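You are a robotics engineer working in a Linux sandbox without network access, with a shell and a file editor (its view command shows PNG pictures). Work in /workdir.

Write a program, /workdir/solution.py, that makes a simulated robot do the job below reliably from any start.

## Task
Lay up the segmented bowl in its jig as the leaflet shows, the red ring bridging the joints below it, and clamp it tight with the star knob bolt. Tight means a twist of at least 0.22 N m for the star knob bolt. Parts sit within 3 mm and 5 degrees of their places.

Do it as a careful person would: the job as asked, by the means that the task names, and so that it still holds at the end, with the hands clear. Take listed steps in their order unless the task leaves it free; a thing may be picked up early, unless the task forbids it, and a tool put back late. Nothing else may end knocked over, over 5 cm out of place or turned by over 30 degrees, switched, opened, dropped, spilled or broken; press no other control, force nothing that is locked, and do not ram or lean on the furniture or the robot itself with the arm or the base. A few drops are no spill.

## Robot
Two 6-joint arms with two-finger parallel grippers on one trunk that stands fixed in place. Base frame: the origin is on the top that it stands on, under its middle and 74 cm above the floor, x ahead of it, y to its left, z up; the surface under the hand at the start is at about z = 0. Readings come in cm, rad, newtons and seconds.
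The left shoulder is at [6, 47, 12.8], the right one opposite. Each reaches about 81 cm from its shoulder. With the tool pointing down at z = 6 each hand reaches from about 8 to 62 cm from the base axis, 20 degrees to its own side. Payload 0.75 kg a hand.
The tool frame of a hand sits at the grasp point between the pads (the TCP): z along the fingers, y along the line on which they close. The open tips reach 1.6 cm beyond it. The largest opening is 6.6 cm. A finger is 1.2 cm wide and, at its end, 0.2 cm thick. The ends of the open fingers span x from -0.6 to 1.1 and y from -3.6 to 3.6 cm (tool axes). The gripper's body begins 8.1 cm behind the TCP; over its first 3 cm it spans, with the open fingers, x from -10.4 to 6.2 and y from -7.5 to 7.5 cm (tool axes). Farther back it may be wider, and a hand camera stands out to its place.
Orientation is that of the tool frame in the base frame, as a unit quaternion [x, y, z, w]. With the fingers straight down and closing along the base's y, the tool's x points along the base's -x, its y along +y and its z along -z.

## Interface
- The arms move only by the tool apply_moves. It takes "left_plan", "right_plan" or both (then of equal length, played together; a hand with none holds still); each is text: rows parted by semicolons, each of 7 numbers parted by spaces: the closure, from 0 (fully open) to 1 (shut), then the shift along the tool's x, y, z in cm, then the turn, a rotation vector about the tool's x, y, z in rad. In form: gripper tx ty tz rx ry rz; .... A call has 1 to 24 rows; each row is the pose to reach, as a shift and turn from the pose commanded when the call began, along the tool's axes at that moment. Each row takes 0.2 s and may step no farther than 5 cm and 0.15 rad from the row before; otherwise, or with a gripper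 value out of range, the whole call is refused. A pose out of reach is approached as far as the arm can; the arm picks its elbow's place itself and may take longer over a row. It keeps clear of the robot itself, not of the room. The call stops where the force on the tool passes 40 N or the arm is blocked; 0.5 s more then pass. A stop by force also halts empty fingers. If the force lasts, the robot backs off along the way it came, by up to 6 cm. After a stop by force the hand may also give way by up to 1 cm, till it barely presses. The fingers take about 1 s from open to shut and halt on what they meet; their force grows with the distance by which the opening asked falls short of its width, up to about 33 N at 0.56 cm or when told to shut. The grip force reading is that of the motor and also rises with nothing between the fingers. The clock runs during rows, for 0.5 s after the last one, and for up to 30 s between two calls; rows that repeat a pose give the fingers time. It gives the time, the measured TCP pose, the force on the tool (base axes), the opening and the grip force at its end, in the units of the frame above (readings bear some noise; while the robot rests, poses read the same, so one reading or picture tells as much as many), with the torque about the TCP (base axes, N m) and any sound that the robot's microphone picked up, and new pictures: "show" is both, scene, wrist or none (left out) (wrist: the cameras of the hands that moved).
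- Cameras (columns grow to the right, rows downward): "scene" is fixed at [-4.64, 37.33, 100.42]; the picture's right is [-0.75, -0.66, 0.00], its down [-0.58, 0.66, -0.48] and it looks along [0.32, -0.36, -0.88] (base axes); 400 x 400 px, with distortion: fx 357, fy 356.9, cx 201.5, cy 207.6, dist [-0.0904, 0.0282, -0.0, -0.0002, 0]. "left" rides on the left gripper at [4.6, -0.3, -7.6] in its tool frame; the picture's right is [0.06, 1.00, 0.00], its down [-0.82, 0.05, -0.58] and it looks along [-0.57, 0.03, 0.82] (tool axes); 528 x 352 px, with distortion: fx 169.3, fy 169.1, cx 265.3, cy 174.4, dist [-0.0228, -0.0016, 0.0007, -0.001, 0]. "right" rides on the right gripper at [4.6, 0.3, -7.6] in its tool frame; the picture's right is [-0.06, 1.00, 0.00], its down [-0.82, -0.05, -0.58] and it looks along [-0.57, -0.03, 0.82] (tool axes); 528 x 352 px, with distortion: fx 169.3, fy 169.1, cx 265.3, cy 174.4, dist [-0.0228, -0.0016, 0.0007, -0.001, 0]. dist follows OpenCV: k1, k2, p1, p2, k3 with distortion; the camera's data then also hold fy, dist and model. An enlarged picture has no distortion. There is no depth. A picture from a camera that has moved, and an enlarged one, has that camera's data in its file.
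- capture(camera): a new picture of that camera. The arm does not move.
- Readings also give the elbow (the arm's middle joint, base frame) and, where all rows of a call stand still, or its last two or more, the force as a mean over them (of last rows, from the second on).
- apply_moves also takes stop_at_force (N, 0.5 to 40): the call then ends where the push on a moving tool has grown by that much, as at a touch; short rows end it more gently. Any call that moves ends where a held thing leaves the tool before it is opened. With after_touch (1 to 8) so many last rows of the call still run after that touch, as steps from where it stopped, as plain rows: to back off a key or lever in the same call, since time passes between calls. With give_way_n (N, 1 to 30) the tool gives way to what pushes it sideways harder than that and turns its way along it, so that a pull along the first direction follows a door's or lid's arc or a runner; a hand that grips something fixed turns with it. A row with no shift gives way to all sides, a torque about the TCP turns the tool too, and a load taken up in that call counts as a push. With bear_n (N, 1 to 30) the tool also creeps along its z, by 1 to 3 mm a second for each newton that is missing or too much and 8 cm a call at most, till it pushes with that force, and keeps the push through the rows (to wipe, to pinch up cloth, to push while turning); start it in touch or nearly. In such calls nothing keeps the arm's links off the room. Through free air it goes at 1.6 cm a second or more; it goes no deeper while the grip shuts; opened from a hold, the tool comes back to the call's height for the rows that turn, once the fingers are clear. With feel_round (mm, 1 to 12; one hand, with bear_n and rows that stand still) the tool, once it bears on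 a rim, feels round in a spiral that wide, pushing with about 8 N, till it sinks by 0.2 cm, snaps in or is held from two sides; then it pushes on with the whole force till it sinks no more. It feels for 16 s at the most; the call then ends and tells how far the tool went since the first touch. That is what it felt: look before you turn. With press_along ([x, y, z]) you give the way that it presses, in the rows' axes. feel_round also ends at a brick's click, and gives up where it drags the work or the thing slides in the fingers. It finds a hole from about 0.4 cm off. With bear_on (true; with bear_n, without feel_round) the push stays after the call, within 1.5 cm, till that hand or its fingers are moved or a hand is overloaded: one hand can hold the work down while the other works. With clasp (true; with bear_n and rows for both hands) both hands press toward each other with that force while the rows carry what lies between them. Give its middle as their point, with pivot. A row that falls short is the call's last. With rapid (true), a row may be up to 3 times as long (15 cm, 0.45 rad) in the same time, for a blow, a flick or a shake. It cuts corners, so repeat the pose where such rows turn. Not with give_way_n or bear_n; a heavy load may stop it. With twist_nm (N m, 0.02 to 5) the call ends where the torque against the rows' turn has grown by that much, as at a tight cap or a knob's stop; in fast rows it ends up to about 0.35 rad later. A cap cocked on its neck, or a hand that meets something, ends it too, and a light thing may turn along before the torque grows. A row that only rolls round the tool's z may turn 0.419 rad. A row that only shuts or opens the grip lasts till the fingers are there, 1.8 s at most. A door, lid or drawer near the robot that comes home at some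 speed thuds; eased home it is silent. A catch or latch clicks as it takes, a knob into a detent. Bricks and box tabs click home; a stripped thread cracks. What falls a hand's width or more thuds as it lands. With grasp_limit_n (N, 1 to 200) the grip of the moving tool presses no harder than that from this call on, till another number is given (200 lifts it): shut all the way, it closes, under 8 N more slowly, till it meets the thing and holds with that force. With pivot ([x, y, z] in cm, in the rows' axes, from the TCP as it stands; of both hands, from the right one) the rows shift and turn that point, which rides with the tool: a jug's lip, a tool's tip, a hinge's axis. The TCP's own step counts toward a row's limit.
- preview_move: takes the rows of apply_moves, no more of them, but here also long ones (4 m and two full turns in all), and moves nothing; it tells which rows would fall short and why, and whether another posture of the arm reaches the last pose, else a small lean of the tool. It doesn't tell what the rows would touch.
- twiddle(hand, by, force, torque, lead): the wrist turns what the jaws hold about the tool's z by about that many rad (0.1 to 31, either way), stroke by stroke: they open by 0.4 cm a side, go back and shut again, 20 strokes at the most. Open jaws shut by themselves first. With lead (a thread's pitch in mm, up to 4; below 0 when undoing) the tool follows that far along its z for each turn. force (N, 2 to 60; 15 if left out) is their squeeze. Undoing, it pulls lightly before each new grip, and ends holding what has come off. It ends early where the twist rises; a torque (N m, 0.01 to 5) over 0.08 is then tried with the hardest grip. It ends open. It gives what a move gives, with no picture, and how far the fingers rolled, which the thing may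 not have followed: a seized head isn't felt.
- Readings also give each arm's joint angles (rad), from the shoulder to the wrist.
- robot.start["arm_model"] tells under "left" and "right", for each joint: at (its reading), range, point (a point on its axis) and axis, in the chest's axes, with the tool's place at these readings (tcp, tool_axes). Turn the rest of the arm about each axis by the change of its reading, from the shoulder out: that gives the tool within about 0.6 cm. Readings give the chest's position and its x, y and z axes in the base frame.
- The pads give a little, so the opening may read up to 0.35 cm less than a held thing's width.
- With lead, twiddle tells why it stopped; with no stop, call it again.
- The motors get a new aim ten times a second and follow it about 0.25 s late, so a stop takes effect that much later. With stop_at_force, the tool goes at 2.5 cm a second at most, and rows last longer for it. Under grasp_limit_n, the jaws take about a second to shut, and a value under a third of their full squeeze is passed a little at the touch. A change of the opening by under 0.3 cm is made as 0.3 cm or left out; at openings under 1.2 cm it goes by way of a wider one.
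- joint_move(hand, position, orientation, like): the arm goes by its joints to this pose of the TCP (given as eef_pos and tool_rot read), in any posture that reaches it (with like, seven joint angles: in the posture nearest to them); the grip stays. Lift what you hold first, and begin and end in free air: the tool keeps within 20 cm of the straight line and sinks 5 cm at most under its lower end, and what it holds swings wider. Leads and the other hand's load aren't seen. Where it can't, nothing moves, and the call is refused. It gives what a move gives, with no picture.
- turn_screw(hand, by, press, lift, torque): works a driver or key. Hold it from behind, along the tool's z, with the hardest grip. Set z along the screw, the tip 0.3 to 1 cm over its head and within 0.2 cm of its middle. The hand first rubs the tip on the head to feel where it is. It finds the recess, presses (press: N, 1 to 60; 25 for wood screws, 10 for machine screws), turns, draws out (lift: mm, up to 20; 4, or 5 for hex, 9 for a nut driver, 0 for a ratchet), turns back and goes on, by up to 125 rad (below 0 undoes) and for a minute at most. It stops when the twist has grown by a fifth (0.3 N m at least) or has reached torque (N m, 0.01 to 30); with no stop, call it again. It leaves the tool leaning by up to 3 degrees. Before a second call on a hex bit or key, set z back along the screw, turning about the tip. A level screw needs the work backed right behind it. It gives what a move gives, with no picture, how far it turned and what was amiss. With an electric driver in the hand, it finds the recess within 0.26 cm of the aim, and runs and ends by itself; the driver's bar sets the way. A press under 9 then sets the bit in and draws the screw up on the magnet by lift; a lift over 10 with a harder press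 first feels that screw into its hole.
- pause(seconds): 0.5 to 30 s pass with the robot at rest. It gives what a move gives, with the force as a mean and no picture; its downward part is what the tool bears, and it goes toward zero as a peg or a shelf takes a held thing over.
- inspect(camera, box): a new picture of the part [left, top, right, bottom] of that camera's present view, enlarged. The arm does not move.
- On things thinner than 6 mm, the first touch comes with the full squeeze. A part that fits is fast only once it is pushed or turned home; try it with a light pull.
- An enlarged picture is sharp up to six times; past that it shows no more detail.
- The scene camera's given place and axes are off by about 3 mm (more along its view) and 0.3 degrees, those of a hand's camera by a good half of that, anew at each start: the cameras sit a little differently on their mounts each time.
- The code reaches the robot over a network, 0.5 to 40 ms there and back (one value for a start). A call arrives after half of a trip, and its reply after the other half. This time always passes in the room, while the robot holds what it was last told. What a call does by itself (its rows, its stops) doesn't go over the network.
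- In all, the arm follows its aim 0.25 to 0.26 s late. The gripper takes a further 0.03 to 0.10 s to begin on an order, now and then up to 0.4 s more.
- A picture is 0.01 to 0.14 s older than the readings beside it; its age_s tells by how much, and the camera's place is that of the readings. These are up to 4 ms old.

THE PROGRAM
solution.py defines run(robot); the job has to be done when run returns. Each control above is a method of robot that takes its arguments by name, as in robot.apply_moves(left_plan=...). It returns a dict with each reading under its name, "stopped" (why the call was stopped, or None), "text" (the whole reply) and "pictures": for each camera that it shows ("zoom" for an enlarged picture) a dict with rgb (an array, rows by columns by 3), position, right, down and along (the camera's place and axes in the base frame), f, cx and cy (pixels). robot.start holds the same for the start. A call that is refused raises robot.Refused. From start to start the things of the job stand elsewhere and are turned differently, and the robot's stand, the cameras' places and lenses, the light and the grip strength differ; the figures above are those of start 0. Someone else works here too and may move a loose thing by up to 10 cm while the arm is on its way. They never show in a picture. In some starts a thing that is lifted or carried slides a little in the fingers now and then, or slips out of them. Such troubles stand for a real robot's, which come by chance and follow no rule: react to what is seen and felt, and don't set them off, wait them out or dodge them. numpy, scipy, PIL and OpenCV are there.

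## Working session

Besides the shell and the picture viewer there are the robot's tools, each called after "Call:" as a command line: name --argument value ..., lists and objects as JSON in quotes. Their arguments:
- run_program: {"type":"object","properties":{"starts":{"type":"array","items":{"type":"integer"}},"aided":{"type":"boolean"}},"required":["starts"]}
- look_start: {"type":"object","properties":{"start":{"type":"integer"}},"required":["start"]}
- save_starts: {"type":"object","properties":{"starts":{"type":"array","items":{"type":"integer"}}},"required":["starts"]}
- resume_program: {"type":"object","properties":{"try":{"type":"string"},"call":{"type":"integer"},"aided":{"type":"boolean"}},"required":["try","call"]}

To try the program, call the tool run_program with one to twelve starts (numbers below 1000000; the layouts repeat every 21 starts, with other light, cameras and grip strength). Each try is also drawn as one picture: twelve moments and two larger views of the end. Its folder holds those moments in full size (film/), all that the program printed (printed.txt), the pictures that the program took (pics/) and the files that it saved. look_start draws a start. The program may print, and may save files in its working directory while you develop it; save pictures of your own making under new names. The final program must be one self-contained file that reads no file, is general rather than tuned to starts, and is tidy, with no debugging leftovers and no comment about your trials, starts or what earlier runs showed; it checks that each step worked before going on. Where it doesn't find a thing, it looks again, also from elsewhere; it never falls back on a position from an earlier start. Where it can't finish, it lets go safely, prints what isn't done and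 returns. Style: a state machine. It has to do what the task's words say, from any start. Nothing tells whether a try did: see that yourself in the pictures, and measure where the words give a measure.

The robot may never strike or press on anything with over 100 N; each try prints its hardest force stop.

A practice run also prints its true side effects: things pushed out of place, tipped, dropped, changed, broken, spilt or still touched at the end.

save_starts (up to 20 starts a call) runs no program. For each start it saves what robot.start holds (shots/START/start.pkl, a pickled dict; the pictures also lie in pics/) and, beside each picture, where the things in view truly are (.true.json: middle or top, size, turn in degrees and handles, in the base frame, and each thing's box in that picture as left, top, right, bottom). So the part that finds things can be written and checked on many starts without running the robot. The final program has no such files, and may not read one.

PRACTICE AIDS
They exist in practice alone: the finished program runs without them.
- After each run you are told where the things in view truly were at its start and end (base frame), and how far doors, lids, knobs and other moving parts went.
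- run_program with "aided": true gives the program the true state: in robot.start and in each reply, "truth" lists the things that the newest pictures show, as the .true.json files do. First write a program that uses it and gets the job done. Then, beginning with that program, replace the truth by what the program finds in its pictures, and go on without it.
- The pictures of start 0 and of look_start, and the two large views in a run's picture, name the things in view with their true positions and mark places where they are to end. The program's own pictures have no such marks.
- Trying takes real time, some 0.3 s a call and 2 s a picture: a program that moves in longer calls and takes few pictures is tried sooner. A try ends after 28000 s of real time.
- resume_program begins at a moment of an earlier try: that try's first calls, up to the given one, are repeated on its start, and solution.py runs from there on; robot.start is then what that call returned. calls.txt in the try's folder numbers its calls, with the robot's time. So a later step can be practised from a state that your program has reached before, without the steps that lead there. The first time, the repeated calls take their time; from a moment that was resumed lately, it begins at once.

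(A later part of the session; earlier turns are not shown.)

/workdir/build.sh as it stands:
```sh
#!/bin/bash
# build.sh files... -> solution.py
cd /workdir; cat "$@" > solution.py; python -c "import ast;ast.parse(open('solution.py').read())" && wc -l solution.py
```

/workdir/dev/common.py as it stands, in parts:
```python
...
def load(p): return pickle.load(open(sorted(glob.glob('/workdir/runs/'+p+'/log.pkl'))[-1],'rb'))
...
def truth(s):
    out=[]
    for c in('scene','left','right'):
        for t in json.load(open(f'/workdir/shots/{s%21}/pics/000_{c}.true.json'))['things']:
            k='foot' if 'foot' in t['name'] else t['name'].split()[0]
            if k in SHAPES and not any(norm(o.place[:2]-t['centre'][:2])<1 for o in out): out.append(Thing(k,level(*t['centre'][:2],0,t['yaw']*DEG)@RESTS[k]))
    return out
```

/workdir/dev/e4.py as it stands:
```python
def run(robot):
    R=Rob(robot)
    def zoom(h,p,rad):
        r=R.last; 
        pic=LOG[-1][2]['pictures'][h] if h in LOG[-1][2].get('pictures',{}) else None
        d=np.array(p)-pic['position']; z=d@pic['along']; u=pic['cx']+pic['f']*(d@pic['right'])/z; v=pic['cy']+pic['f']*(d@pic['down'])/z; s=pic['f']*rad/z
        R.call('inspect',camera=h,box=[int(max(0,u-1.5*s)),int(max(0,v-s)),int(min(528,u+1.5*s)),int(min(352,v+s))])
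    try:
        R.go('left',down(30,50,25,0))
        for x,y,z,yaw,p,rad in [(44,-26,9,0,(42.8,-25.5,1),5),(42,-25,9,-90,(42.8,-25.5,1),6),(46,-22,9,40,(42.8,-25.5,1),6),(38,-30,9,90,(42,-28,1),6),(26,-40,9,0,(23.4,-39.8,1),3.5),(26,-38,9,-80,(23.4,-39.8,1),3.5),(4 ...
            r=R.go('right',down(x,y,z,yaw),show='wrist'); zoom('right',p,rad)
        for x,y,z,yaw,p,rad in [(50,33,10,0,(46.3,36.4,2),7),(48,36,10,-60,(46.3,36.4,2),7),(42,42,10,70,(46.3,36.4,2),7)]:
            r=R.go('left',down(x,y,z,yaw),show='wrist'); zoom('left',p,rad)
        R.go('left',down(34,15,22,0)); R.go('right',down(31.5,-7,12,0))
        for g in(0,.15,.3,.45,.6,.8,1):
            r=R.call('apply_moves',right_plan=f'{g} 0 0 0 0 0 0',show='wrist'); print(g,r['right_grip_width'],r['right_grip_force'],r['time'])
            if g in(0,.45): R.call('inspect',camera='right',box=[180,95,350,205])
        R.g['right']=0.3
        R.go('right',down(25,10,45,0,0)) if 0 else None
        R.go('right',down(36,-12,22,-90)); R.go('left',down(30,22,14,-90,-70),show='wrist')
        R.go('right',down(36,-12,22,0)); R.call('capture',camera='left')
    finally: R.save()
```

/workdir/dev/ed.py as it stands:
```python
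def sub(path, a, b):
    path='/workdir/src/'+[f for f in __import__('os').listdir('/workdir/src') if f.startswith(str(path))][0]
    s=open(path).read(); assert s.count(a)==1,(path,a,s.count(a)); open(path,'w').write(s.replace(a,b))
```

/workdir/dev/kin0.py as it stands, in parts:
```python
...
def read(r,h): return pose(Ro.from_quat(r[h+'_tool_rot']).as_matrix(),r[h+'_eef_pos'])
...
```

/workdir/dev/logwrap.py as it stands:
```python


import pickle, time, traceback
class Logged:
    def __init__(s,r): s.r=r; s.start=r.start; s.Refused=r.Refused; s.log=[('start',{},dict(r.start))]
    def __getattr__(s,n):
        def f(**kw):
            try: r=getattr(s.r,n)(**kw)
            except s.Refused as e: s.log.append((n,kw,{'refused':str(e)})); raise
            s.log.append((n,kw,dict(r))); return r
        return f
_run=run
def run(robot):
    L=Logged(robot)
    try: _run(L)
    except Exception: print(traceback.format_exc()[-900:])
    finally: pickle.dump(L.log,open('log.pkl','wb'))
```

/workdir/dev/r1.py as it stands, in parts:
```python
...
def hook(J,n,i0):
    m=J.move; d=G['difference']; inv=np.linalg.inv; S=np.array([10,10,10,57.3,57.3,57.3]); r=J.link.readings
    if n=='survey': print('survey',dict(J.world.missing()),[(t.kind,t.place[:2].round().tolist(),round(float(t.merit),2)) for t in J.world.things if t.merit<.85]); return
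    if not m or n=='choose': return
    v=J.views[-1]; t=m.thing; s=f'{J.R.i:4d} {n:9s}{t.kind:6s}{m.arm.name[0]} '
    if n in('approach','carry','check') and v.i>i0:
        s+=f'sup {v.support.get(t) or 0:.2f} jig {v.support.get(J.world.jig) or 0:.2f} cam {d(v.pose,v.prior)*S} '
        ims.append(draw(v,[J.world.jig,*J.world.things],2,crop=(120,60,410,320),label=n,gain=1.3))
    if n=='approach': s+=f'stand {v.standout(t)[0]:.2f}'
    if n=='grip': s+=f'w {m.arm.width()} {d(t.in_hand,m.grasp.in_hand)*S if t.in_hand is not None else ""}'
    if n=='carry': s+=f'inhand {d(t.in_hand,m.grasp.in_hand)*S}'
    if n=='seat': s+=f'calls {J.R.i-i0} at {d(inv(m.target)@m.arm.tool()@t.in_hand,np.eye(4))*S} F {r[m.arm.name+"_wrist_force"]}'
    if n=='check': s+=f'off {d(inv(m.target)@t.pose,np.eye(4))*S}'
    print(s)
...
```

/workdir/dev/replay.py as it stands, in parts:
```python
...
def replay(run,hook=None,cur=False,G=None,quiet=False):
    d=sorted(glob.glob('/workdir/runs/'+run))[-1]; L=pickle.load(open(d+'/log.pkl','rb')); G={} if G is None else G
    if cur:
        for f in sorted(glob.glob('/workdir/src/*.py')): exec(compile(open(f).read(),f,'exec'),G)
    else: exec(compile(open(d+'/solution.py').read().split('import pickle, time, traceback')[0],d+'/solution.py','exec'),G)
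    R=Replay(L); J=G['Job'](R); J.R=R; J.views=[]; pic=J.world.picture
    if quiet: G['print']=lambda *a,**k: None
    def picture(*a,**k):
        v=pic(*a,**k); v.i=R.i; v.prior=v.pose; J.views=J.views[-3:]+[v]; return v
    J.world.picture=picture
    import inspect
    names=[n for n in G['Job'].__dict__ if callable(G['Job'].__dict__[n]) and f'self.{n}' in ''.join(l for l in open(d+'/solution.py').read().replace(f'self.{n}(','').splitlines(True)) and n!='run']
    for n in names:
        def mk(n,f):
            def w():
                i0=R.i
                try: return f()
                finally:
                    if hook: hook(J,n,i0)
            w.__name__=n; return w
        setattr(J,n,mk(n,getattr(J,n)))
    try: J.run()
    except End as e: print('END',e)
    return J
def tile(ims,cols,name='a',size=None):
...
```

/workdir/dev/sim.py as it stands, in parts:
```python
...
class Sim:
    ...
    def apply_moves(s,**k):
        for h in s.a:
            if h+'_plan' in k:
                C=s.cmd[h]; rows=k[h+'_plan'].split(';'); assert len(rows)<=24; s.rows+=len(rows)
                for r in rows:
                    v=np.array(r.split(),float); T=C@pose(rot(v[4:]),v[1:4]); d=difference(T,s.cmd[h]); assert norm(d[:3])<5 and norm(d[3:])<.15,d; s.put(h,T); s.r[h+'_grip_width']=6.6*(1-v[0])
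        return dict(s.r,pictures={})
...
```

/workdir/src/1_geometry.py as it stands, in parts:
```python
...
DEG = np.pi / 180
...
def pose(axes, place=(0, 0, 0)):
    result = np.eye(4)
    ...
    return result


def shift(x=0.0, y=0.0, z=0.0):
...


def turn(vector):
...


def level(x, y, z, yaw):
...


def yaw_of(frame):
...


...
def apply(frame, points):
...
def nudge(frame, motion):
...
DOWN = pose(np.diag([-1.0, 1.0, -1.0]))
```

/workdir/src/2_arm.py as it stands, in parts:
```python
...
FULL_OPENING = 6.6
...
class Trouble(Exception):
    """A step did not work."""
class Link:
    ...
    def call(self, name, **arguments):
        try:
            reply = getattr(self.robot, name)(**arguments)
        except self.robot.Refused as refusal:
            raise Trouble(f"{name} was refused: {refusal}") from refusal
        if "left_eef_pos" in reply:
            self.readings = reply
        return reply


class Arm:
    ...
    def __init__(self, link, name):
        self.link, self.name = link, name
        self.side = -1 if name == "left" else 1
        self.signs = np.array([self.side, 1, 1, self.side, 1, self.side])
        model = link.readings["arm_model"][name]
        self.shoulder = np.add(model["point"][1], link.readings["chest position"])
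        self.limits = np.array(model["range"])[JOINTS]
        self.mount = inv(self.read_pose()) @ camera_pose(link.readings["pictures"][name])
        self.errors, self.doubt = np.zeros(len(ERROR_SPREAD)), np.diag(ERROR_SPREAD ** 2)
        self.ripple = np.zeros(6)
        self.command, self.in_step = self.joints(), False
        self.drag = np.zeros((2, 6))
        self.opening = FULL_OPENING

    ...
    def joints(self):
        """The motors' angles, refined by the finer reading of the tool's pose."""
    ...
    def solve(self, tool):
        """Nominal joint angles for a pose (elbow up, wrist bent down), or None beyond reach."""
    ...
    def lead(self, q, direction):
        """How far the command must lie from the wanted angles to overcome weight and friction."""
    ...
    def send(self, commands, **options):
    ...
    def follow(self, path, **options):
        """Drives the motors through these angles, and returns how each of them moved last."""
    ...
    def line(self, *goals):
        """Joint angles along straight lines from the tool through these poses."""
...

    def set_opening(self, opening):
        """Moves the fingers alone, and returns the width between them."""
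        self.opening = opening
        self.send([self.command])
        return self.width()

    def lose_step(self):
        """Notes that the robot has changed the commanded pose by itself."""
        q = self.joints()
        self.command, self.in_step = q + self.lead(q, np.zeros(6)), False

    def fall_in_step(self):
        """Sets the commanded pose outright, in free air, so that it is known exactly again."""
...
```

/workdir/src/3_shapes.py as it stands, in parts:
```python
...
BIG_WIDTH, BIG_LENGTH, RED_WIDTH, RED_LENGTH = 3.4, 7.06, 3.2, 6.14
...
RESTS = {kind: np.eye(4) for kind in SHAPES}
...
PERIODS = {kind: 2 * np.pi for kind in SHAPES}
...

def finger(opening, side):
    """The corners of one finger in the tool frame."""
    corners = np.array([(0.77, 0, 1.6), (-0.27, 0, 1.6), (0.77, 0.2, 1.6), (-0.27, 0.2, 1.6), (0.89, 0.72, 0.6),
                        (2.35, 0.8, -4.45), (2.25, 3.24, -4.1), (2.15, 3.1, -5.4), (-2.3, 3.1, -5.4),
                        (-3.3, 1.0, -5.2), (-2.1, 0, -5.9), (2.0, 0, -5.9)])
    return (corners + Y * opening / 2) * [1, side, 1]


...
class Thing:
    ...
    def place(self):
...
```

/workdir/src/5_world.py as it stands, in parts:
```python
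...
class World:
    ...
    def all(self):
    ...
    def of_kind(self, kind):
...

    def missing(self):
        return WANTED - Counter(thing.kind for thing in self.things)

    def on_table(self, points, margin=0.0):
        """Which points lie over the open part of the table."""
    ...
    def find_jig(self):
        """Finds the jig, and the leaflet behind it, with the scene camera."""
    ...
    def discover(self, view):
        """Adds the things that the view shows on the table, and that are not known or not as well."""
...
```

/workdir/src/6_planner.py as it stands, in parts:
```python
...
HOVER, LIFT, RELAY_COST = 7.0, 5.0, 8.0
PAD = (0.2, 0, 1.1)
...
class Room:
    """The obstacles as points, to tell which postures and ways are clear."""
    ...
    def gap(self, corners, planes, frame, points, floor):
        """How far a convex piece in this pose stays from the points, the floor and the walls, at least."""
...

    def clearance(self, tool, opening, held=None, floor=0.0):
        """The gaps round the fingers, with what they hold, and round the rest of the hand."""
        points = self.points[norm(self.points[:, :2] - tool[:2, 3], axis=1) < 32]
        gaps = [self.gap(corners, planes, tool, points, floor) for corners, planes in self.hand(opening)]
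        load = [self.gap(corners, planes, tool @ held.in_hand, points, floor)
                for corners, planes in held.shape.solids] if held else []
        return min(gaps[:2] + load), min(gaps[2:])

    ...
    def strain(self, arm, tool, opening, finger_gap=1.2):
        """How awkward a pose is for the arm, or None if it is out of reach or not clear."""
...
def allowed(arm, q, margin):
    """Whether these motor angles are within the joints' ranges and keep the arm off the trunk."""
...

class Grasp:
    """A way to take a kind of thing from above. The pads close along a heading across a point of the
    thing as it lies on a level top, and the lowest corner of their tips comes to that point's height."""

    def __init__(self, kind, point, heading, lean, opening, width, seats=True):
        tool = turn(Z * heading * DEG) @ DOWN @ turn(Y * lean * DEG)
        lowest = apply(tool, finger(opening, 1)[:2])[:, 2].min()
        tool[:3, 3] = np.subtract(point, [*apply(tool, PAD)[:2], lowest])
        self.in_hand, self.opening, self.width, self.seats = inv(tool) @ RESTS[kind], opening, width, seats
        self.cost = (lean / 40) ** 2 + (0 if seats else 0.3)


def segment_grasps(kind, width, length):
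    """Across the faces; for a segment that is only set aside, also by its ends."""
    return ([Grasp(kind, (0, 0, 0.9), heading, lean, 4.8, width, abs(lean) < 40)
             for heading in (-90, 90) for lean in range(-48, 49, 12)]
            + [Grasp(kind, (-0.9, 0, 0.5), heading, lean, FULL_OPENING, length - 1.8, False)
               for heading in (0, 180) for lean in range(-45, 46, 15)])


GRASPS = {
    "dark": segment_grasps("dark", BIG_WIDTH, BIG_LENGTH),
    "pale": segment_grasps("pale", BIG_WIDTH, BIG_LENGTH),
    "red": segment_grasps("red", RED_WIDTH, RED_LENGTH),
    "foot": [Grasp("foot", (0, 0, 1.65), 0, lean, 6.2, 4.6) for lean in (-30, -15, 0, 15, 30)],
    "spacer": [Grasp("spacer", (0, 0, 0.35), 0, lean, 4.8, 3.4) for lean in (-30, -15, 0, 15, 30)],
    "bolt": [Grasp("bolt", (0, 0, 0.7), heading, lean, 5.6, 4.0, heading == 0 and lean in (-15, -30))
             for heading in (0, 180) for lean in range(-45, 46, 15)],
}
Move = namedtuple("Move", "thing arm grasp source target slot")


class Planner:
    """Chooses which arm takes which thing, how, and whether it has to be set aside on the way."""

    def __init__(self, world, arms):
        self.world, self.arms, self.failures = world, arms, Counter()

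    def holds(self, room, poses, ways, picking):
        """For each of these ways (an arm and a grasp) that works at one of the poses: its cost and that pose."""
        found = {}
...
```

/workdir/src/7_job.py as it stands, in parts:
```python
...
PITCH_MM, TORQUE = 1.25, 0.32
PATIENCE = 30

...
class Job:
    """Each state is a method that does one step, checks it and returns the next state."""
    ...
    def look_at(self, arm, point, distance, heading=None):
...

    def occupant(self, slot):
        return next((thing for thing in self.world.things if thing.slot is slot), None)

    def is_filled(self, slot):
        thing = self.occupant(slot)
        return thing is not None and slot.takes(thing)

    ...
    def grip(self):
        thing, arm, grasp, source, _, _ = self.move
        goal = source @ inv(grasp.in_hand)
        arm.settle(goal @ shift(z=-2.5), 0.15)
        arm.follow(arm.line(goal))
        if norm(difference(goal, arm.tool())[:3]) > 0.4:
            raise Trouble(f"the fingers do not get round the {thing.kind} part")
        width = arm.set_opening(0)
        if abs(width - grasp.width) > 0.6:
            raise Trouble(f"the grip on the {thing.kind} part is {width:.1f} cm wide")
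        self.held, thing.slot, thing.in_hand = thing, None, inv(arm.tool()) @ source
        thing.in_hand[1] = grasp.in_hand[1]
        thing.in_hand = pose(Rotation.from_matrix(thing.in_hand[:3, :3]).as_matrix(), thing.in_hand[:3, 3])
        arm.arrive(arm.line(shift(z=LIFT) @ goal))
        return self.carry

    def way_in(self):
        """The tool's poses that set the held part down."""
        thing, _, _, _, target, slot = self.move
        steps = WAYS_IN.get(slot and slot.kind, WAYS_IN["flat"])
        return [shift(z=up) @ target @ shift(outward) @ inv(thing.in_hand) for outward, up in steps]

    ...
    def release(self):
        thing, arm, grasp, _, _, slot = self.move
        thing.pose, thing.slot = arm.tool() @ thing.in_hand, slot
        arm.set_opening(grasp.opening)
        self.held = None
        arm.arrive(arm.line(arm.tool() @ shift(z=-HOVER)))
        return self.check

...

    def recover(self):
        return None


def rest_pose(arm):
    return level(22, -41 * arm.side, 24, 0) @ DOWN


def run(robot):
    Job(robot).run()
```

View /workdir/v/a.png

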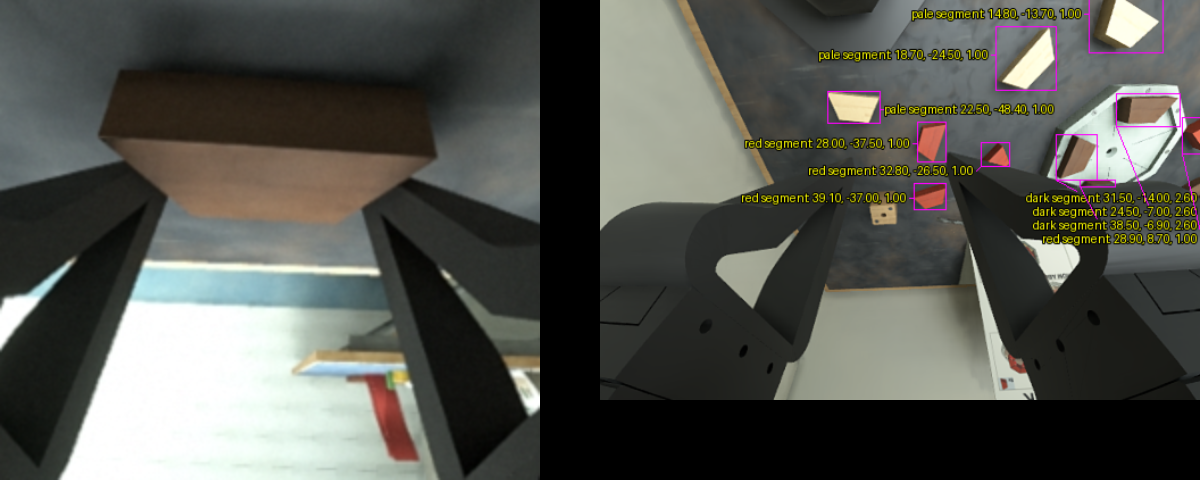

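```bash
cd /workdir/dev && python - <<'EOF'
from ed import sub
s=open('/workdir/src/6_planner.py').read()
a=s.index('class Grasp:')
s=s[:a]+'''class Grasp:
    """A way to take a kind of thing from above. The pads close along a heading across a point of the
    thing as it lies on a level top, and the lowest corner of their tips comes to that point's height.
    It is good enough to "seat" the thing in the jig, only to "carry" it aside, or only to "slide" it."""

    def __init__(self, kind, point, heading, lean, opening, width, use, cost=0.0):
        tool = turn(Z * heading * DEG) @ DOWN @ turn(Y * lean * DEG)
        lowest = apply(tool, finger(opening, 1)[:2])[:, 2].min()
        tool[:3, 3] = np.subtract(point, [*apply(tool, PAD)[:2], lowest])
        self.in_hand, self.opening, self.width = inv(tool) @ RESTS[kind], opening, width
        self.use, self.cost = use, cost + (lean / 40) ** 2


def segment_grasps(kind, width):
    """Square across the faces; to slide the segment, also askew or by its slanted ends."""
    return ([Grasp(kind, (0, 0, 0.9), heading, lean, width + room, width, "seat" if abs(lean) < 40 else "carry", cost)
             for heading in (-90, 90) for lean in range(-48, 49, 12) for room, cost in ((1.4, 0), (0.7, 1.5))]
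            + [Grasp(kind, (0 if heading % 180 else -1.3, 0, 0.8), heading, lean, FULL_OPENING, None, "slide")
               for heading in (0, 180, -65, 65, -115, 115) for lean in range(-45, 46, 15)])


GRASPS = {
    "dark": segment_grasps("dark", BIG_WIDTH),
    "pale": segment_grasps("pale", BIG_WIDTH),
    "red": segment_grasps("red", RED_WIDTH),
    "foot": [Grasp("foot", (0, 0, 1.65), 0, lean, 6.2, 4.6, "seat") for lean in (-30, -15, 0, 15, 30)],
    "spacer": [Grasp("spacer", (0, 0, 0.35), 0, lean, 4.8, 3.4, "seat") for lean in (-30, -15, 0, 15, 30)],
    "bolt": [Grasp("bolt", (0, 0, 0.7), heading, lean, 5.6, 4.0, "seat" if heading == 0 and -40 < lean < 0 else "carry")
             for heading in (0, 180) for lean in range(-45, 46, 15)],
}
Move = namedtuple("Move", "thing arm grasp source target slot")


class Planner:
    """Chooses which arm takes which thing, how, and whether it has to be set aside on the way."""

    def __init__(self, world, arms):
        self.world, self.arms, self.failures = world, arms, Counter()

    def ways(self, kind, *uses):
        return [(arm, grasp) for arm in self.arms for grasp in GRASPS[kind] if grasp.use in uses]

    def holds(self, room, poses, ways, lift):
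        """For each of these ways (an arm and a grasp) that works at one of the poses: its cost and that pose."""
        found = {}
        for (arm, grasp), frame in itertools.product(ways, poses):
            tool = frame @ inv(grasp.in_hand)
            cost = room.strain(arm, tool, grasp.opening, 0.12)
            others = (tool @ shift(z=-HOVER), shift(z=lift) @ tool)
            if cost is not None and all(room.strain(arm, other, grasp.opening, 0.12) is not None for other in others):
                cost += grasp.cost / 2 + 0.03 * abs(arm.solve(tool)[5]) + self.failures[arm, grasp]
                if cost < found.get((arm, grasp), [np.inf])[0]:
                    found[arm, grasp] = (cost, frame)
        return found

    def picks(self, thing):
        ways = self.ways(thing.kind, "seat", "carry")
        return self.holds(Room(self.world, thing), alike(thing.kind, thing.pose), ways, LIFT)

    def seats(self, slot):
        room = Room(self.world, self.world.occupant(slot))
        return self.holds(room, alike(slot.kind, slot.pose, upright=True), self.ways(slot.kind, "seat"), 3.4)

    def choose(self, things, slots, busy):
        """The next move, such that as many things as can be go straight to their slots."""
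        picks, seats = [self.picks(thing) for thing in things], [self.seats(slot) for slot in slots]
        costs, ways = np.zeros((len(things), len(slots))), {}
        for (i, thing), (j, slot) in itertools.product(enumerate(things), enumerate(slots)):
            direct = {way: picks[i][way][0] + seats[j][way][0] + 0.3 * (way[0] is not busy)
                      for way in picks[i] if way in seats[j]}
            ways[i, j] = min(direct, key=direct.get, default=None)
            costs[i, j] = direct.get(ways[i, j], RELAY_COST * (1 + (not picks[i]) + 9 * (not seats[j])))
            costs[i, j] += 100 * max(0.88 - thing.merit, 0) - 20 * (thing.slot is slot)
        for i, j in sorted(zip(*linear_sum_assignment(costs)), key=costs.__getitem__):
            way = ways[i, j]
            if way:
                return Move(things[i], *way, picks[i][way][1], seats[j][way][1], slots[j])
            move = self.relay(things[i], picks[i], seats[j]) if picks[i] else self.slide(things[i])
            if move:
                return move
        raise Trouble(f"no {slots[0].kind} part can be brought to its place")

    def relay(self, thing, picks, seats):
        """A move to a free place on the table from where the thing can go on to its slot."""
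        picks, seats = cheapest(picks, 8), cheapest(seats, 8)
        room, options = Room(self.world, thing), []
        for tried, frame in enumerate(self.free_places(room, thing, self.world.jig.place)):
            poses = alike(thing.kind, frame)
            firsts = self.holds(room, poses, picks, LIFT)
            seconds = firsts and self.holds(room, poses, seats, LIFT)
            if seconds:
                onward = min(seconds[way][0] + seats[way][0] for way in seconds)
                options += [(picks[way][0] + cost + onward, way, target) for way, (cost, target) in firsts.items()]
            if options and (tried > 60 or not PERIODS[thing.kind] or min(option[0] for option in options) < 1.2):
                break
        if options:
            _, way, target = min(options, key=lambda option: option[0])
            return Move(thing, *way, picks[way][1], target, None)

    def slide(self, thing):
        """A move that slides a thing which cannot be gripped well along the table to where it can."""
        room = Room(self.world, thing)
        grips = cheapest(self.holds(room, [thing.pose], self.ways(thing.kind, "slide"), 0), 8)
        steps = itertools.product(range(-9, 10, 3), range(-9, 10, 3), [0], [0], [0], np.arange(-90, 91, 30) * DEG)
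        for motion in sorted(map(np.array, steps), key=lambda step: norm(step[:2]) + 4 * abs(step[5])) * bool(grips):
            sweep = [nudge(thing.pose, motion * part) for part in (0.25, 0.5, 0.75, 1)]
            if all(self.world.on_table(frame[:3, 3], 3) and room.free_for(thing, frame, 0.4) for frame in sweep):
                ways = grips
                for frame in sweep:
                    ways = self.holds(room, [frame], ways, 0)
                picks = ways and self.holds(room, sweep[-1:], self.ways(thing.kind, "seat"), LIFT)
                if picks and min(cost for cost, _ in picks.values()) < 0.9:
                    return Move(thing, *min(ways, key=lambda way: ways[way][0] + grips[way][0]), thing.pose, sweep[-1], None)

    def set_aside(self, move):
        """The move that puts the held thing down on the nearest free place."""
        room = Room(self.world, move.thing)
        for frame in self.free_places(room, move.thing, move.arm.tool()[:3, 3]):
            for _, target in self.holds(room, alike(move.thing.kind, frame), [(move.arm, move.grasp)], LIFT).values():
                return move._replace(target=target, slot=None)
        raise Trouble(f"there is no free place for the {move.thing.kind} part")

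    def free_places(self, room, thing, near):
        """Poses in which the thing could lie on the table with room to spare, the nearest first."""
        grid = np.array(list(itertools.product(np.arange(14, 54, 3.0), np.arange(-45, 46, 3.0), [0])))
        low = room.points[room.points[:, 2] < 8, :2]
        for spot in sorted(grid[self.world.on_table(grid, 5)], key=lambda spot: norm(spot - near)):
            if norm(spot - self.world.jig.place) > 13 and norm(low - spot[:2], axis=1).min() > 3.5:
                for yaw in np.arange(0, max(PERIODS[thing.kind], 0.01), 30 * DEG):
                    frame = level(*spot, yaw) @ RESTS[thing.kind]
                    if room.free_for(thing, frame, 2):
                        yield frame


def cheapest(holds, count):
    return dict(sorted(holds.items(), key=lambda item: item[1][0])[:count])


def alike(kind, frame, upright=False):
    """The poses that are as good as this one: a round thing may be turned about its axis."""
    if not PERIODS[kind] or kind == "bolt" and upright:
        return [frame @ turn(Z * yaw) for yaw in np.arange(0, 360, 20) * DEG]
    return [frame]
'''
s=s.replace('''    def clearance(self,''','''    def free_for(self, thing, frame, gap):
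        return all(self.gap(corners, planes, frame, self.points, -3) > gap for corners, planes in thing.shape.solids)

    def clearance(self,''')
open('/workdir/src/6_planner.py','w').write(s)
sub(5,'''    def missing(self):''','''    def occupant(self, slot):
        return next((thing for thing in self.things if thing.slot is slot), None)

    def missing(self):''')
sub(7,'''    def occupant(self, slot):
        return next((thing for thing in self.world.things if thing.slot is slot), None)

''','')
sub(7,'thing = self.occupant(slot)','thing = self.world.occupant(slot)')
sub(2,'''        self.command, self.in_step = q + self.lead(q, np.zeros(6)), False''','''        self.command, self.in_step = q, False''')
sub(2,'''        """Notes that the robot has changed the commanded pose by itself."""
        q = self.joints()
        self.command, self.in_step = q, False''','''        """Notes that the robot has set the commanded pose to the measured one."""
        self.command, self.in_step = self.joints(), False''')
sub(2,'''    def set_opening(self, opening):''','''    def set_opening(self, opening, **options):''')
sub(2,'self.send([self.command])','self.send([self.command], **options)')
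sub(7,'''        width = arm.set_opening(0)
        if abs''','''        if grasp.use == "slide":
            return self.slide
        width = arm.set_opening(0, grasp_limit_n=200)
        if abs''')
sub(7,'''    def way_in(self):''','''    def slide(self):
        """Slides an awkwardly lying part along the table, in a light grip."""
        thing, arm, grasp, source, target, _ = self.move
        arm.set_opening(0, grasp_limit_n=6)
        thing.in_hand = inv(arm.tool()) @ source
        arm.follow(arm.line(target @ inv(grasp.in_hand)))
        return self.release

    def way_in(self):''')
sub(7,'''        thing.pose, thing.slot = arm.tool() @ thing.in_hand, slot
''','''        thing.pose, thing.slot = laid_flat(thing.kind, arm.tool() @ thing.in_hand) if slot is None else arm.tool() @ thing.in_hand, slot
''')
sub(7,'''    def recover(self):
        return None
''','''    def recover(self):
        """Gets the hand free after a step that failed. What it still holds is set aside."""
        arm, tool = self.busy, self.busy and self.busy.tool()
        if not self.steps or not arm:
            return self.choose if self.steps else self.survey
        self.planner.failures[self.move.arm, self.move.grasp] += 0.3
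        if self.held and arm.width() < self.move.grasp.width - 1:
            self.world.things.remove(self.held)
            self.held = None
        if not self.held and arm.opening == 0:
            arm.set_opening(min(arm.width() + 1.4, FULL_OPENING))
        if tool[2, 3] < 9:
            arm.follow(arm.line(shift(z=3) @ tool if self.held else tool @ shift(z=-5)))
        if not arm.in_step:
            arm.fall_in_step()
        if self.held:
            self.move = self.planner.set_aside(self.move)
            return self.carry
        arm.opening = 5.5
        self.world.discover(self.look_at(arm, tool[:3, 3] * [1, 1, 0], 24))
        return self.choose
''')
sub(3,'''def finger(opening, side):''','''def laid_flat(kind, frame):
    """The nearest pose in which such a thing lies on the table."""
    upright = frame @ inv(RESTS[kind])
    return level(*upright[:2, 3], 0, yaw_of(upright)) @ RESTS[kind]


def finger(opening, side):''')
sub(7,'PATIENCE = 30','PATIENCE = 5')
EOF
sed -i "s/('' if m.slot else f\"\*/('' if m.slot else f\"{m.grasp.use[:2] if m.grasp.use=='slide' else ''}*/" t24.py; timeout 550 python t24.py 0 1 2 3 4 5 7 8 9 10 11 12 13 14 15 16 17 18 19
```

```text
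0 [32. -7.] 3 dR0 dR0 dR12 dL0 pL12 pR0 pR12 pL12 rL0 rL12 rL12 rR12 rR12 rR12 rR24 ? fL15
1 [32. -8.] 3 dL0 dR0 dR0 dL24 pL12 pR0 pR0 pL12 rL0 rL12 rR0 rR12 rR0 rR24 rL24 rR30sl*8,-31>11,-28 rR12
2 [31. -6.] 3 dR0 dR24 dR24 dL30sl*6,23>6,23 dL24 pL0 pR0 pR0 pR24 rR0 rR0 rR12 rR12 rL0 rL0 rR0 rR12
3 [31. -6.] 3 dL0 dL12 dR12 dR12 pR12 pR0 pR12 pL12 rL0 rL12 rL12 rR0 rR0 rR0 rR24 rR30sl*8,-33>10,-27 rR12
4 [27. -3.] 1 dR0 dR12 dR0 dL12 pL0 pL12 pR0 no pale part can be brought to its place
5 [32. -8.] 3 dR12 dR12 dR12 dR45sl*7,-26>7,-26 dR24 pR0 pR12 pR12 pL0 rL0 rL12 rR0 rR0 rR12 rR12 rR12 rL12
7 [27.  3.] 3 dR0 dR12 dL12 dL30sl*3,18>9,18 dL24*9,18>17,15 dL0 pL0 pL12 pR12 pR30sl*7,-24>7,-24 pR24*7,-24>41,6 pL0 rL0 rL0 rL0 rR12 rR12 rR12 rR24 no red part can be brought to its place
8 [32. -7.] 3 dR0 dR0 dR0 dL0 pL0 pR0 pR0 pL12 rL0 rL0 rL0 rR0 rR12 rR12 rR15sl*14,-12>14,-12 rR12 rL15sl*13,11>13,11 rR36
9 [32.  4.] 3 dR0 dR0 dL0 dL12 pL0 pL0 pR0 pL36 rL0 rL0 rL0 rL12 rR0 rR12 rR12 rR24
10 [32.  3.] 3 dR0 dR12 dR12 dL12 pL0 pR0 pR0 pL0 rL0 rL0 rL0 rL12 rR0 rR0 rR0 rR0
11 [32.  3.] 3 dR0 dR12 dL0 dL12 pL12 pR0 pR0 pL12 rL0 rL0 rR0 rR12 rL24 rL12 rR15sl*21,-44>21,-44 rR24 ? fL0
12 [33. -3.] 3 dR0 dR12 dL0 dL12 pL0 pL0 pR0 pR0 rR0 rR12 rR12 rL0 rL0 rL12 rR12 rR30sl*12,-5>12,-5 rR36
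13 [31.  3.] 3 dR0 dL0 dL12 dR15sl*8,-27>8,-27 dR12*8,-27>32,-12 dL24 pL12 pR12 pR12 pR24 rR0 rR0 rR12 rR0 rL0 rL0 rL12 rL15sl*48,1>48,1 rL12
14 [32. -7.] 3 dL0 dL24 dR36 dR15sl*48,-15>48,-15 dR12 pR0 pR12 pL12 pL12 rL0 rR0 rR0 rR12 rR12 rR12 rL12 rL36
15 [32. -7.] 3 dR0 dL0 dR12 dR12 pR0 pL0 pR24 pL15sl*59,21>59,21 pL12*59,21>26,6 pR0 rR0 rR0 rR12 rL0 rL12 rL12 rR0 rR24
16 [31. -7.] 3 dR0 dR0 dL12 dL0 pL0 pR12 pR24 pR30sl*20,-50>20,-50 pR24*20,-50>32,-21 pR0 rR0 rR0 rR12 rR12 rL0 rL0 rR0 rL0sl*29,6>26,6 rR0
17 [32.  3.] 3 dR0 dR0 dL0 dL0 pL0 pR0 pR0 pL0 rL0 rL0 rR0 rR0 rR24 rL12 rL36 rL24
18 [32.  2.] 3 dR0 dR12 dL0 dL12 pL12 pR0 pR12 pL24 rL0 rL0 rR0 rR12 rR12 rL12 rR24 rL48*18,38>20,12 rL0
19 [32. -7.] 3 dL0 dL12 dR15sl*56,-35>52,-35 dR12 dL30sl*44,-5>47,4 dL12*47,4>44,3 dR24 pR0 pR0 pL12 pL12 rL0 rL0 rL12 rR0 rR12 rR12 rR24 rR30sl*14,2>14,2 rL24
```

```bash
cd /workdir/dev && cat > t26.py <<'EOF'
from common import *
from sim import Sim
def why(room,arm,tool,op):
    q=arm.solve(tool)
    if q is None: return 'far'
    if q[2]<.5: return 'far'
    if q[4]<.45: return 'sing'
    if not allowed(arm,q,.06): return 'waist' if q[0]*arm.side>1.3 else 'lim'+''.join(str(i) for i in range(6) if not arm.limits[i,0]+.06<q[i]<arm.limits[i,1]-.06)
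    f,b=room.clearance(tool,op); return f'F{f:.1f}' if f<.12 else f'B{b:.1f}' if b<1 else 'ok'
for s,p in((4,(7,-32)),(7,(11,7)),(7,(11,-11)),(19,(44,-5))):
    R=Sim(s); J=Job(R); W=J.world; W.find_jig(); W.things=truth(s); t=min(W.things,key=lambda t:norm(t.place[:2]-p)); room=Room(W,t); print(s,t.place,len(J.planner.picks(t)),J.planner.slide(t) is not None,J.arms[0].limits.T if s==4 else '')
    a=J.arms[int(p[1]<0)]
    for h in(-90,90,0,180,-65,65,-115,115): print('  ',h,[ '/'.join(why(room,a,t.pose@inv(Grasp(t.kind,(0 if h%180 else -1.3,0,.8),h,l,6.6,0,'').in_hand)@shift(z=z),4.8 if abs(h)==90 else 6.6) for z in(0,-7)) for l in range(-45,46,15)])
EOF
python t26.py
```

```text
4 [  7.1 -31.6   1. ] 0 False [[-3.05 -1.82  0.03 -3.05 -1.83 -3.05]
 [ 3.05  1.22  3.11  3.05  2.2   3.05]]
   -90 ['waist/waist', 'waist/waist', 'waist/waist', 'waist/waist', 'B-1.8/B-0.8', 'B-2.0/B-0.7', 'B-1.9/B-0.4']
   90 ['F0.1/B-0.4', 'B-2.0/F-0.1', 'B-1.8/B-0.8', 'waist/waist', 'waist/waist', 'waist/waist', 'waist/waist']
   0 ['far/far', 'far/far', 'far/waist', 'waist/waist', 'waist/waist', 'waist/ok', 'B0.5/ok']
   180 ['lim5/ok', 'waist/ok', 'waist/waist', 'waist/waist', 'far/waist', 'far/far', 'far/far']
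   -65 ['waist/waist', 'waist/waist', 'waist/waist', 'waist/waist', 'B-0.6/B0.6', 'B-0.0/ok', 'B0.5/ok']
   65 ['far/B-4.4', 'far/F-1.2', 'far/B-0.7', 'waist/waist', 'waist/waist', 'waist/waist', 'waist/waist']
   -115 ['waist/waist', 'waist/waist', 'waist/waist', 'waist/waist', 'far/F-0.1', 'far/F-1.2', 'far/F0.0']
   115 ['B0.6/ok', 'B-0.3/ok', 'B-0.6/B0.6', 'waist/waist', 'waist/waist', 'waist/waist', 'waist/waist']
7 [10.9  7.   1. ] 0 True 
   -90 ['sing/sing', 'sing/ok', 'waist/waist', 'waist/waist', 'waist/waist', 'waist/waist', 'waist/far']
   90 ['waist/waist', 'waist/waist', 'waist/waist', 'waist/waist', 'waist/waist', 'sing/ok', 'sing/ok']
   0 ['waist/waist', 'waist/waist', 'waist/waist', 'waist/waist', 'waist/ok', 'ok/ok', 'B-1.0/ok']
   180 ['ok/ok', 'ok/ok', 'waist/waist', 'waist/waist', 'waist/waist', 'waist/waist', 'waist/waist']
   -65 ['sing/sing', 'sing/sing', 'waist/waist', 'waist/waist', 'waist/waist', 'waist/waist', 'waist/far']
   65 ['waist/waist', 'waist/waist', 'waist/waist', 'waist/waist', 'waist/ok', 'ok/ok', 'B0.4/ok']
   -115 ['ok/ok', 'ok/ok', 'waist/ok', 'waist/waist', 'waist/waist', 'waist/waist', 'waist/waist']
   115 ['waist/far', 'waist/waist', 'waist/waist', 'waist/waist', 'waist/waist', 'sing/sing', 'sing/sing']
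7 [ 10.8 -11.3   1. ] 12 True 
   -90 ['waist/waist', 'waist/waist', 'waist/waist', 'waist/waist', 'ok/ok', 'ok/ok', 'B0.5/ok']
   90 ['ok/ok', 'ok/ok', 'ok/ok', 'waist/waist', 'waist/waist', 'waist/waist', 'waist/waist']
   0 ['sing/sing', 'sing/sing', 'waist/waist', 'waist/waist', 'waist/waist', 'waist/waist', 'waist/waist']
   180 ['waist/waist', 'waist/waist', 'waist/waist', 'waist/waist', 'waist/waist', 'sing/sing', 'sing/sing']
   -65 ['waist/waist', 'waist/waist', 'waist/waist', 'waist/waist', 'ok/ok', 'ok/ok', 'B-1.5/ok']
   65 ['ok/ok', 'ok/ok', 'ok/ok', 'waist/waist', 'waist/waist', 'waist/waist', 'waist/waist']
   -115 ['waist/waist', 'waist/waist', 'waist/waist', 'waist/waist', 'ok/ok', 'ok/ok', 'B0.5/ok']
   115 ['ok/ok', 'ok/ok', 'ok/ok', 'waist/waist', 'waist/waist', 'waist/waist', 'waist/waist']
19 [44.2 -4.8  1. ] 0 False 
   -90 ['F-0.4/ok', 'F-0.4/ok', 'F-0.3/ok', 'F-0.1/ok', 'B-1.3/far', 'far/far', 'far/far']
   90 ['far/far', 'far/far', 'ok/far', 'F-0.1/ok', 'F-0.3/ok', 'F-0.3/ok', 'F-0.4/ok']
   0 ['sing/sing', 'F0.0/ok', 'F-0.2/ok', 'F-0.3/ok', 'far/far', 'far/far', 'far/far']
   180 ['far/far', 'far/far', 'far/far', 'F-0.3/ok', 'F-0.1/ok', 'F0.1/ok', 'sing/sing']
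   -65 ['F-0.3/ok', 'ok/ok', 'ok/ok', 'ok/ok', 'far/far', 'far/far', 'far/far']
   65 ['F-0.4/B-1.6', 'F-0.4/ok', 'F-0.4/ok', 'F-0.4/ok', 'F-0.3/far', 'far/far', 'far/far']
   -115 ['far/far', 'far/far', 'F-0.2/far', 'F-0.4/ok', 'F-0.4/ok', 'F-0.4/B-1.0', 'F-0.5/B-4.3']
   115 ['far/far', 'far/far', 'far/far', 'ok/ok', 'ok/ok', 'F-0.1/ok', 'F-0.4/ok']
```

```bash
cd /workdir/dev && python - <<'EOF'
from ed import sub
sub(6,'''            + [Grasp(kind, (0 if heading % 180 else -1.3, 0, 0.8), heading, lean, FULL_OPENING, None, "slide")
               for heading in (0, 180, -65, 65, -115, 115) for lean in range(-45, 46, 15)])''','''            + [Grasp(kind, (x, 0, 0.8), heading + flip, lean, FULL_OPENING, None, "slide", abs(heading) % 65 / 20)
               for x, heading in ((-1.3, 0), (-1.3, -8), (-1.3, 8), (0, -65), (0, 65)) for flip in (0, 180)
               for lean in range(-48, 49, 8)])''')
EOF
cat >> t24.py <<'EOF'
    if 'brought' in out[-1]:
        P=J.planner; sl=[x for p in J.steps for x in p if not J.is_filled(x)][0]; t=[t for t in W.of_kind(sl.kind) if not t.slot][0]; print(t.place,[(a.name,round(np.sqrt(g.cost)*40),round(c,1)) for (a,g),(c,_) in P.picks(t).items()],sl.pose[:3,3],[(a.name,round(np.sqrt(g.cost)*40),round(c,1)) for (a,g),(c,_) in P.seats(sl).items()])
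EOF
python t24.py 4 7
```

```text
4 [27. -3.] 4 dR0 dR12 dR0 dL12 pL0 pL12 pR0 pR24sl*7,-32>13,-29 pR0 rR0 rL0 rL0 rL0 rR36 rL32sl*10,8>10,8 rL24 rR24sl*7,-23>7,-23 rR24 rR24sl*10,-3>10,-12 rR24*10,-12>35,-15 rR0
7 [27.  3.] 5 dR0 dR12 dL12 dL32sl*3,18>9,18 dL24*9,18>17,15 dL0 pL0 pL12 pR12 pR24sl*7,-24>7,-24 pR24*7,-24>41,6 pL0 rL0 rL0 rL0 rR12 rR12 rR12 rR24 rL24sl*11,7>11,7 rL24*11,7>23,18 rL0
```

```bash
cd /workdir && ./build.sh src/*.py dev/logwrap.py
```

```text
1534 solution.py
```

Call:
run_program --starts '[2]'

```text
start 2: the program ran to its end; ended at 282 s after 166 calls; force stops 0; side effects: none; picture: runs/014_start2/film.png
truly, at the start (base frame, cm): dark segment middle [6.0, 22.8, 1.0], turned -3.0 degrees; pale segment middle [22.5, -48.4, 1.0], turned 171.0 degrees; dark segment middle [12.2, -2.7, 1.0], turned -74.0 degrees; pale segment middle [34.0, 34.1, 1.0], turned -145.0 degrees; dark segment middle [6.7, -26.7, 1.0], turned 103.0 degrees; pale segment middle [14.8, -13.7, 1.0], turned 161.0 degrees; dark segment middle [52.3, -40.5, 1.0], turned -6.0 degrees; pale segment middle [18.7, -24.5, 1.0], turned -130.0 degrees; red segment middle [32.8, -26.5, 1.0], turned -127.0 degrees; red segment middle [44.3, 2.3, 1.0], turned -50.0 degrees; red segment middle [28.9, 8.7, 1.0], turned -33.0 degrees; red segment middle [39.1, -37.0, 1.0], turned -163.0 degrees; red segment middle [28.6, 21.2, 1.0], turned 47.0 degrees; red segment middle [28.0, -37.5, 1.0], turned 74.0 degrees; red segment middle [44.3, -14.8, 1.0], turned 119.0 degrees; red segment middle [46.9, -7.4, 1.0], turned 95.0 degrees
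truly, at the end (base frame, cm): dark segment middle [6.6, 24.2, 1.0], turned 38.0 degrees; pale segment middle [22.5, -48.4, 1.0], turned 171.0 degrees; dark segment middle [31.4, -13.9, 2.6], turned -90.0 degrees; pale segment middle [34.0, 34.1, 1.0], turned -145.0 degrees; dark segment middle [38.4, -7.0, 2.6], turned 0.0 degrees; pale segment middle [14.8, -13.7, 1.0], turned 161.0 degrees; dark segment middle [31.5, 0.0, 2.6], turned 90.0 degrees; pale segment middle [18.7, -24.5, 1.0], turned -130.0 degrees; red segment middle [32.8, -26.5, 1.0], turned -127.0 degrees; red segment middle [44.3, 2.3, 1.0], turned -50.0 degrees; red segment middle [28.9, 8.7, 1.0], turned -33.0 degrees; red segment middle [39.1, -37.0, 1.0], turned -163.0 degrees; red segment middle [28.6, 21.2, 1.0], turned 47.0 degrees; red segment middle [28.0, -37.5, 1.0], turned 74.0 degrees; red segment middle [44.3, -14.8, 1.0], turned 119.0 degrees; red segment middle [46.9, -7.4, 1.0], turned 95.0 degrees
grip: the grip on the dark part is 0.0 cm wide
grip: the fingers do not get round the dark part
```

```bash
cd /workdir/dev && sed -i "s/    if n=='grip': s+=/    if n=='approach': s+=f' {m.grasp.use} {t.place} {G[\"yaw_of\"](t.pose)*57.3:.0f}'\n    if n=='grip': s+=/" r1.py && python r1.py 014_start2 11 20 | tail -32
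```

```text
survey {} [('bolt', [46.0, -24.0], 0.77)]
  43 approach dark  r sup 1.00 jig 0.00 cam [ 0.21 -0.14  0.25  0.03  0.1  -0.02] stand 0.94 seat [ 51.67 -39.93   1.  ] -6
  46 grip     dark  r w 0.0 
grip: the grip on the dark part is 0.0 cm wide
  50 recover  dark  r 
  52 approach dark  r sup 1.00 jig 1.00 cam [-0.28  0.31 -0.34 -0.09  0.    0.1 ] stand 0.92 seat [11.5  -2.25  1.  ] -74
  56 grip     dark  r w 3.28 [-0.88  0.   -0.99  0.06 -0.01 -0.02]
  58 carry    dark  r sup 0.00 jig 1.00 cam [ 0.04  0.08 -0.06 -0.08  0.04  0.04] inhand [-1.15 -0.1  -0.99  0.04 -1.01 -0.09]
  64 seat     dark  r calls 6 at [-0.13 -1.36 -0.6   0.11  0.14  0.08] F [2.1, 2.5, 0.1]
  66 release  dark  r 
  67 check    dark  r sup 0.96 jig 0.99 cam [ 0.4   0.22  0.09 -0.02 -0.02  0.03] off [-0.05 -1.15 -0.5   0.12  0.1  -0.13]
  69 approach dark  r sup 1.00 jig 1.00 cam [-0.    0.05  0.65 -0.06  0.09  0.  ] stand 0.89 seat [  6.09 -26.23   1.  ] 103
  74 grip     dark  r w 3.28 [-0.93  0.   -2.   -0.03 -0.    0.22]
  76 carry    dark  r sup 0.00 jig 0.99 cam [ 0.6  -0.08 -0.17  0.03  0.05 -0.08] inhand [-1.02 -0.24 -2.14 -0.42  0.58  0.49]
  84 seat     dark  r calls 8 at [ 0.3   0.15 -0.14  0.06  0.23  0.14] F [-2.1, -2.3, 1.3]
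  86 release  dark  r 
  87 check    dark  r sup 1.00 jig 0.97 cam [ 0.15 -0.18 -0.23  0.01  0.04 -0.04] off [-0.09 -0.08 -0.26  0.07  0.15  0.06]
  89 approach dark  r sup 1.00 jig 0.00 cam [-0.19 -0.1   0.53  0.02 -0.03 -0.01] stand 0.89 seat [ 46.67 -40.73   1.  ] -11
  91 grip     dark  r w 4.76 
grip: the fingers do not get round the dark part
  94 recover  dark  r 
  95 approach dark  r stand 0.96 seat [ 46.69 -40.71   1.  ] -11
approach: something holds the right arm back
  95 recover  dark  r 
END diverged at 96: apply_moves vs captureTraceback (most recent call last):
  File "/workdir/dev/r1.py", line 20, in <module>
    tile(ims[a:b],3,size=.8)
    ~~~~^^^^^^^^^^^^^^^^^^^^
  File "/workdir/dev/replay.py", line 41, in tile
    h=max(i.shape[0] for i in ims); w=max(i.shape[1] for i in ims)
ValueError: max() iterable argument is empty
```

View /workdir/v/a.png

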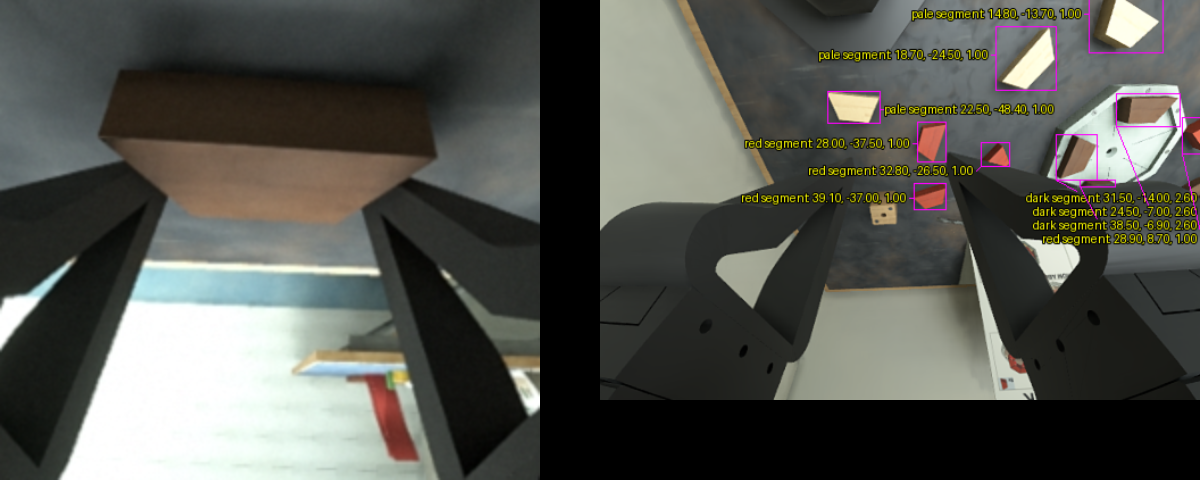

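```bash
cd /workdir/dev && cat > pics.py <<'EOF'
# pics.py RUN first last [cols]: list calls and tile the hand pictures in that range
from replay import *
L=pickle.load(open(sorted(glob.glob('/workdir/runs/'+sys.argv[1]))[-1]+'/log.pkl','rb')); a,b=int(sys.argv[2]),int(sys.argv[3]); ims=[]
for i,(n,k,r) in list(enumerate(L))[a:b]:
    if n in('capture','inspect'):
        im=list(r['pictures'].values())[0]['rgb'].copy(); cv2.putText(im,str(i),(3,16),0,.6,(255,255,0),2); ims.append(im)
    elif 'refused' in r: print(i,n,r)
    else:
        h=k.get('hand') or ('left' if 'left_plan' in k else 'right'); print(i,n[:5],h[0],r['time'],r[h+'_eef_pos'],'w',r[h+'_grip_width'],r[h+'_grip_force'],'F',r[h+'_wrist_force'],(r['stopped'] or '')[:90])
if ims: tile(ims[:12],3,size=.8)
EOF
python pics.py 014_start2 104 128
```

```text
104 apply r 158.0 [47.4, -41.23, 7.25] w 3.28 30.1 F [0.7, 0.2, -1.6] 
105 apply r 161.9 [31.1, 0.82, 7.21] w 3.28 30.1 F [-1.9, -4.3, -0.5] 
107 apply r 163.5 [31.08, 0.74, 6.23] w 3.28 30.6 F [-0.3, -0.6, 1.3] 
108 apply r 164.9 [31.05, 0.81, 6.24] w 3.28 29.8 F [-0.9, -1.5, -0.1] 
109 apply r 166.2 [31.07, 0.75, 6.34] w 3.28 30.0 F [2.3, 4.9, -0.5] 
110 apply r 167.6 [31.1, 0.82, 4.81] w 3.28 30.5 F [0.6, 0.4, 0.5] 
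111 apply r 168.9 [30.99, 0.25, 4.65] w 3.28 30.2 F [1.7, 5.2, -0.3] 
112 apply r 170.2 [31.15, 0.19, 4.66] w 3.28 29.9 F [1.7, 4.3, 0.5] 
113 apply r 171.8 [31.08, 0.38, 3.89] w 3.28 30.7 F [-3.0, -6.5, 1.3] 
114 apply r 172.7 [31.11, 0.22, 3.9] w 4.76 0.1 F [-2.5, -5.5, 2.2] 
115 apply r 174.5 [31.14, 0.32, 10.92] w 4.8 0.0 F [-0.1, 1.2, -2.3] 
117 apply r 180.4 [23.4, -41.31, 24.4] w 4.8 0.0 F [1.5, 1.0, 0.8] 
118 apply r 181.5 [22.75, -42.08, 24.12] w 4.8 0.1 F [1.6, 1.1, 2.3] 
119 apply l 184.3 [8.94, 22.07, 8.23] w 6.59 0.1 F [-0.5, -0.2, 0.9] 
121 apply l 186.0 [6.76, 22.31, 4.3] w 6.59 0.0 F [-0.6, 0.1, 1.8] 
122 apply l 187.6 [5.33, 22.7, 2.22] w 6.59 0.1 F [0.8, -1.0, 1.2] 
123 apply l 189.6 [5.2, 22.72, 2.15] w 5.46 4.8 F [-1.2, 0.7, 4.7] 
124 apply l 193.0 [5.69, 22.43, 2.29] w 4.29 5.7 F [1.3, -2.7, 2.0] 
125 apply l 194.1 [5.6, 22.46, 2.2] w 6.59 0.0 F [1.1, -1.1, -0.7] 
126 apply l 195.9 [7.95, 25.32, 8.24] w 6.59 0.1 F [-0.1, -1.3, -1.9] 
```

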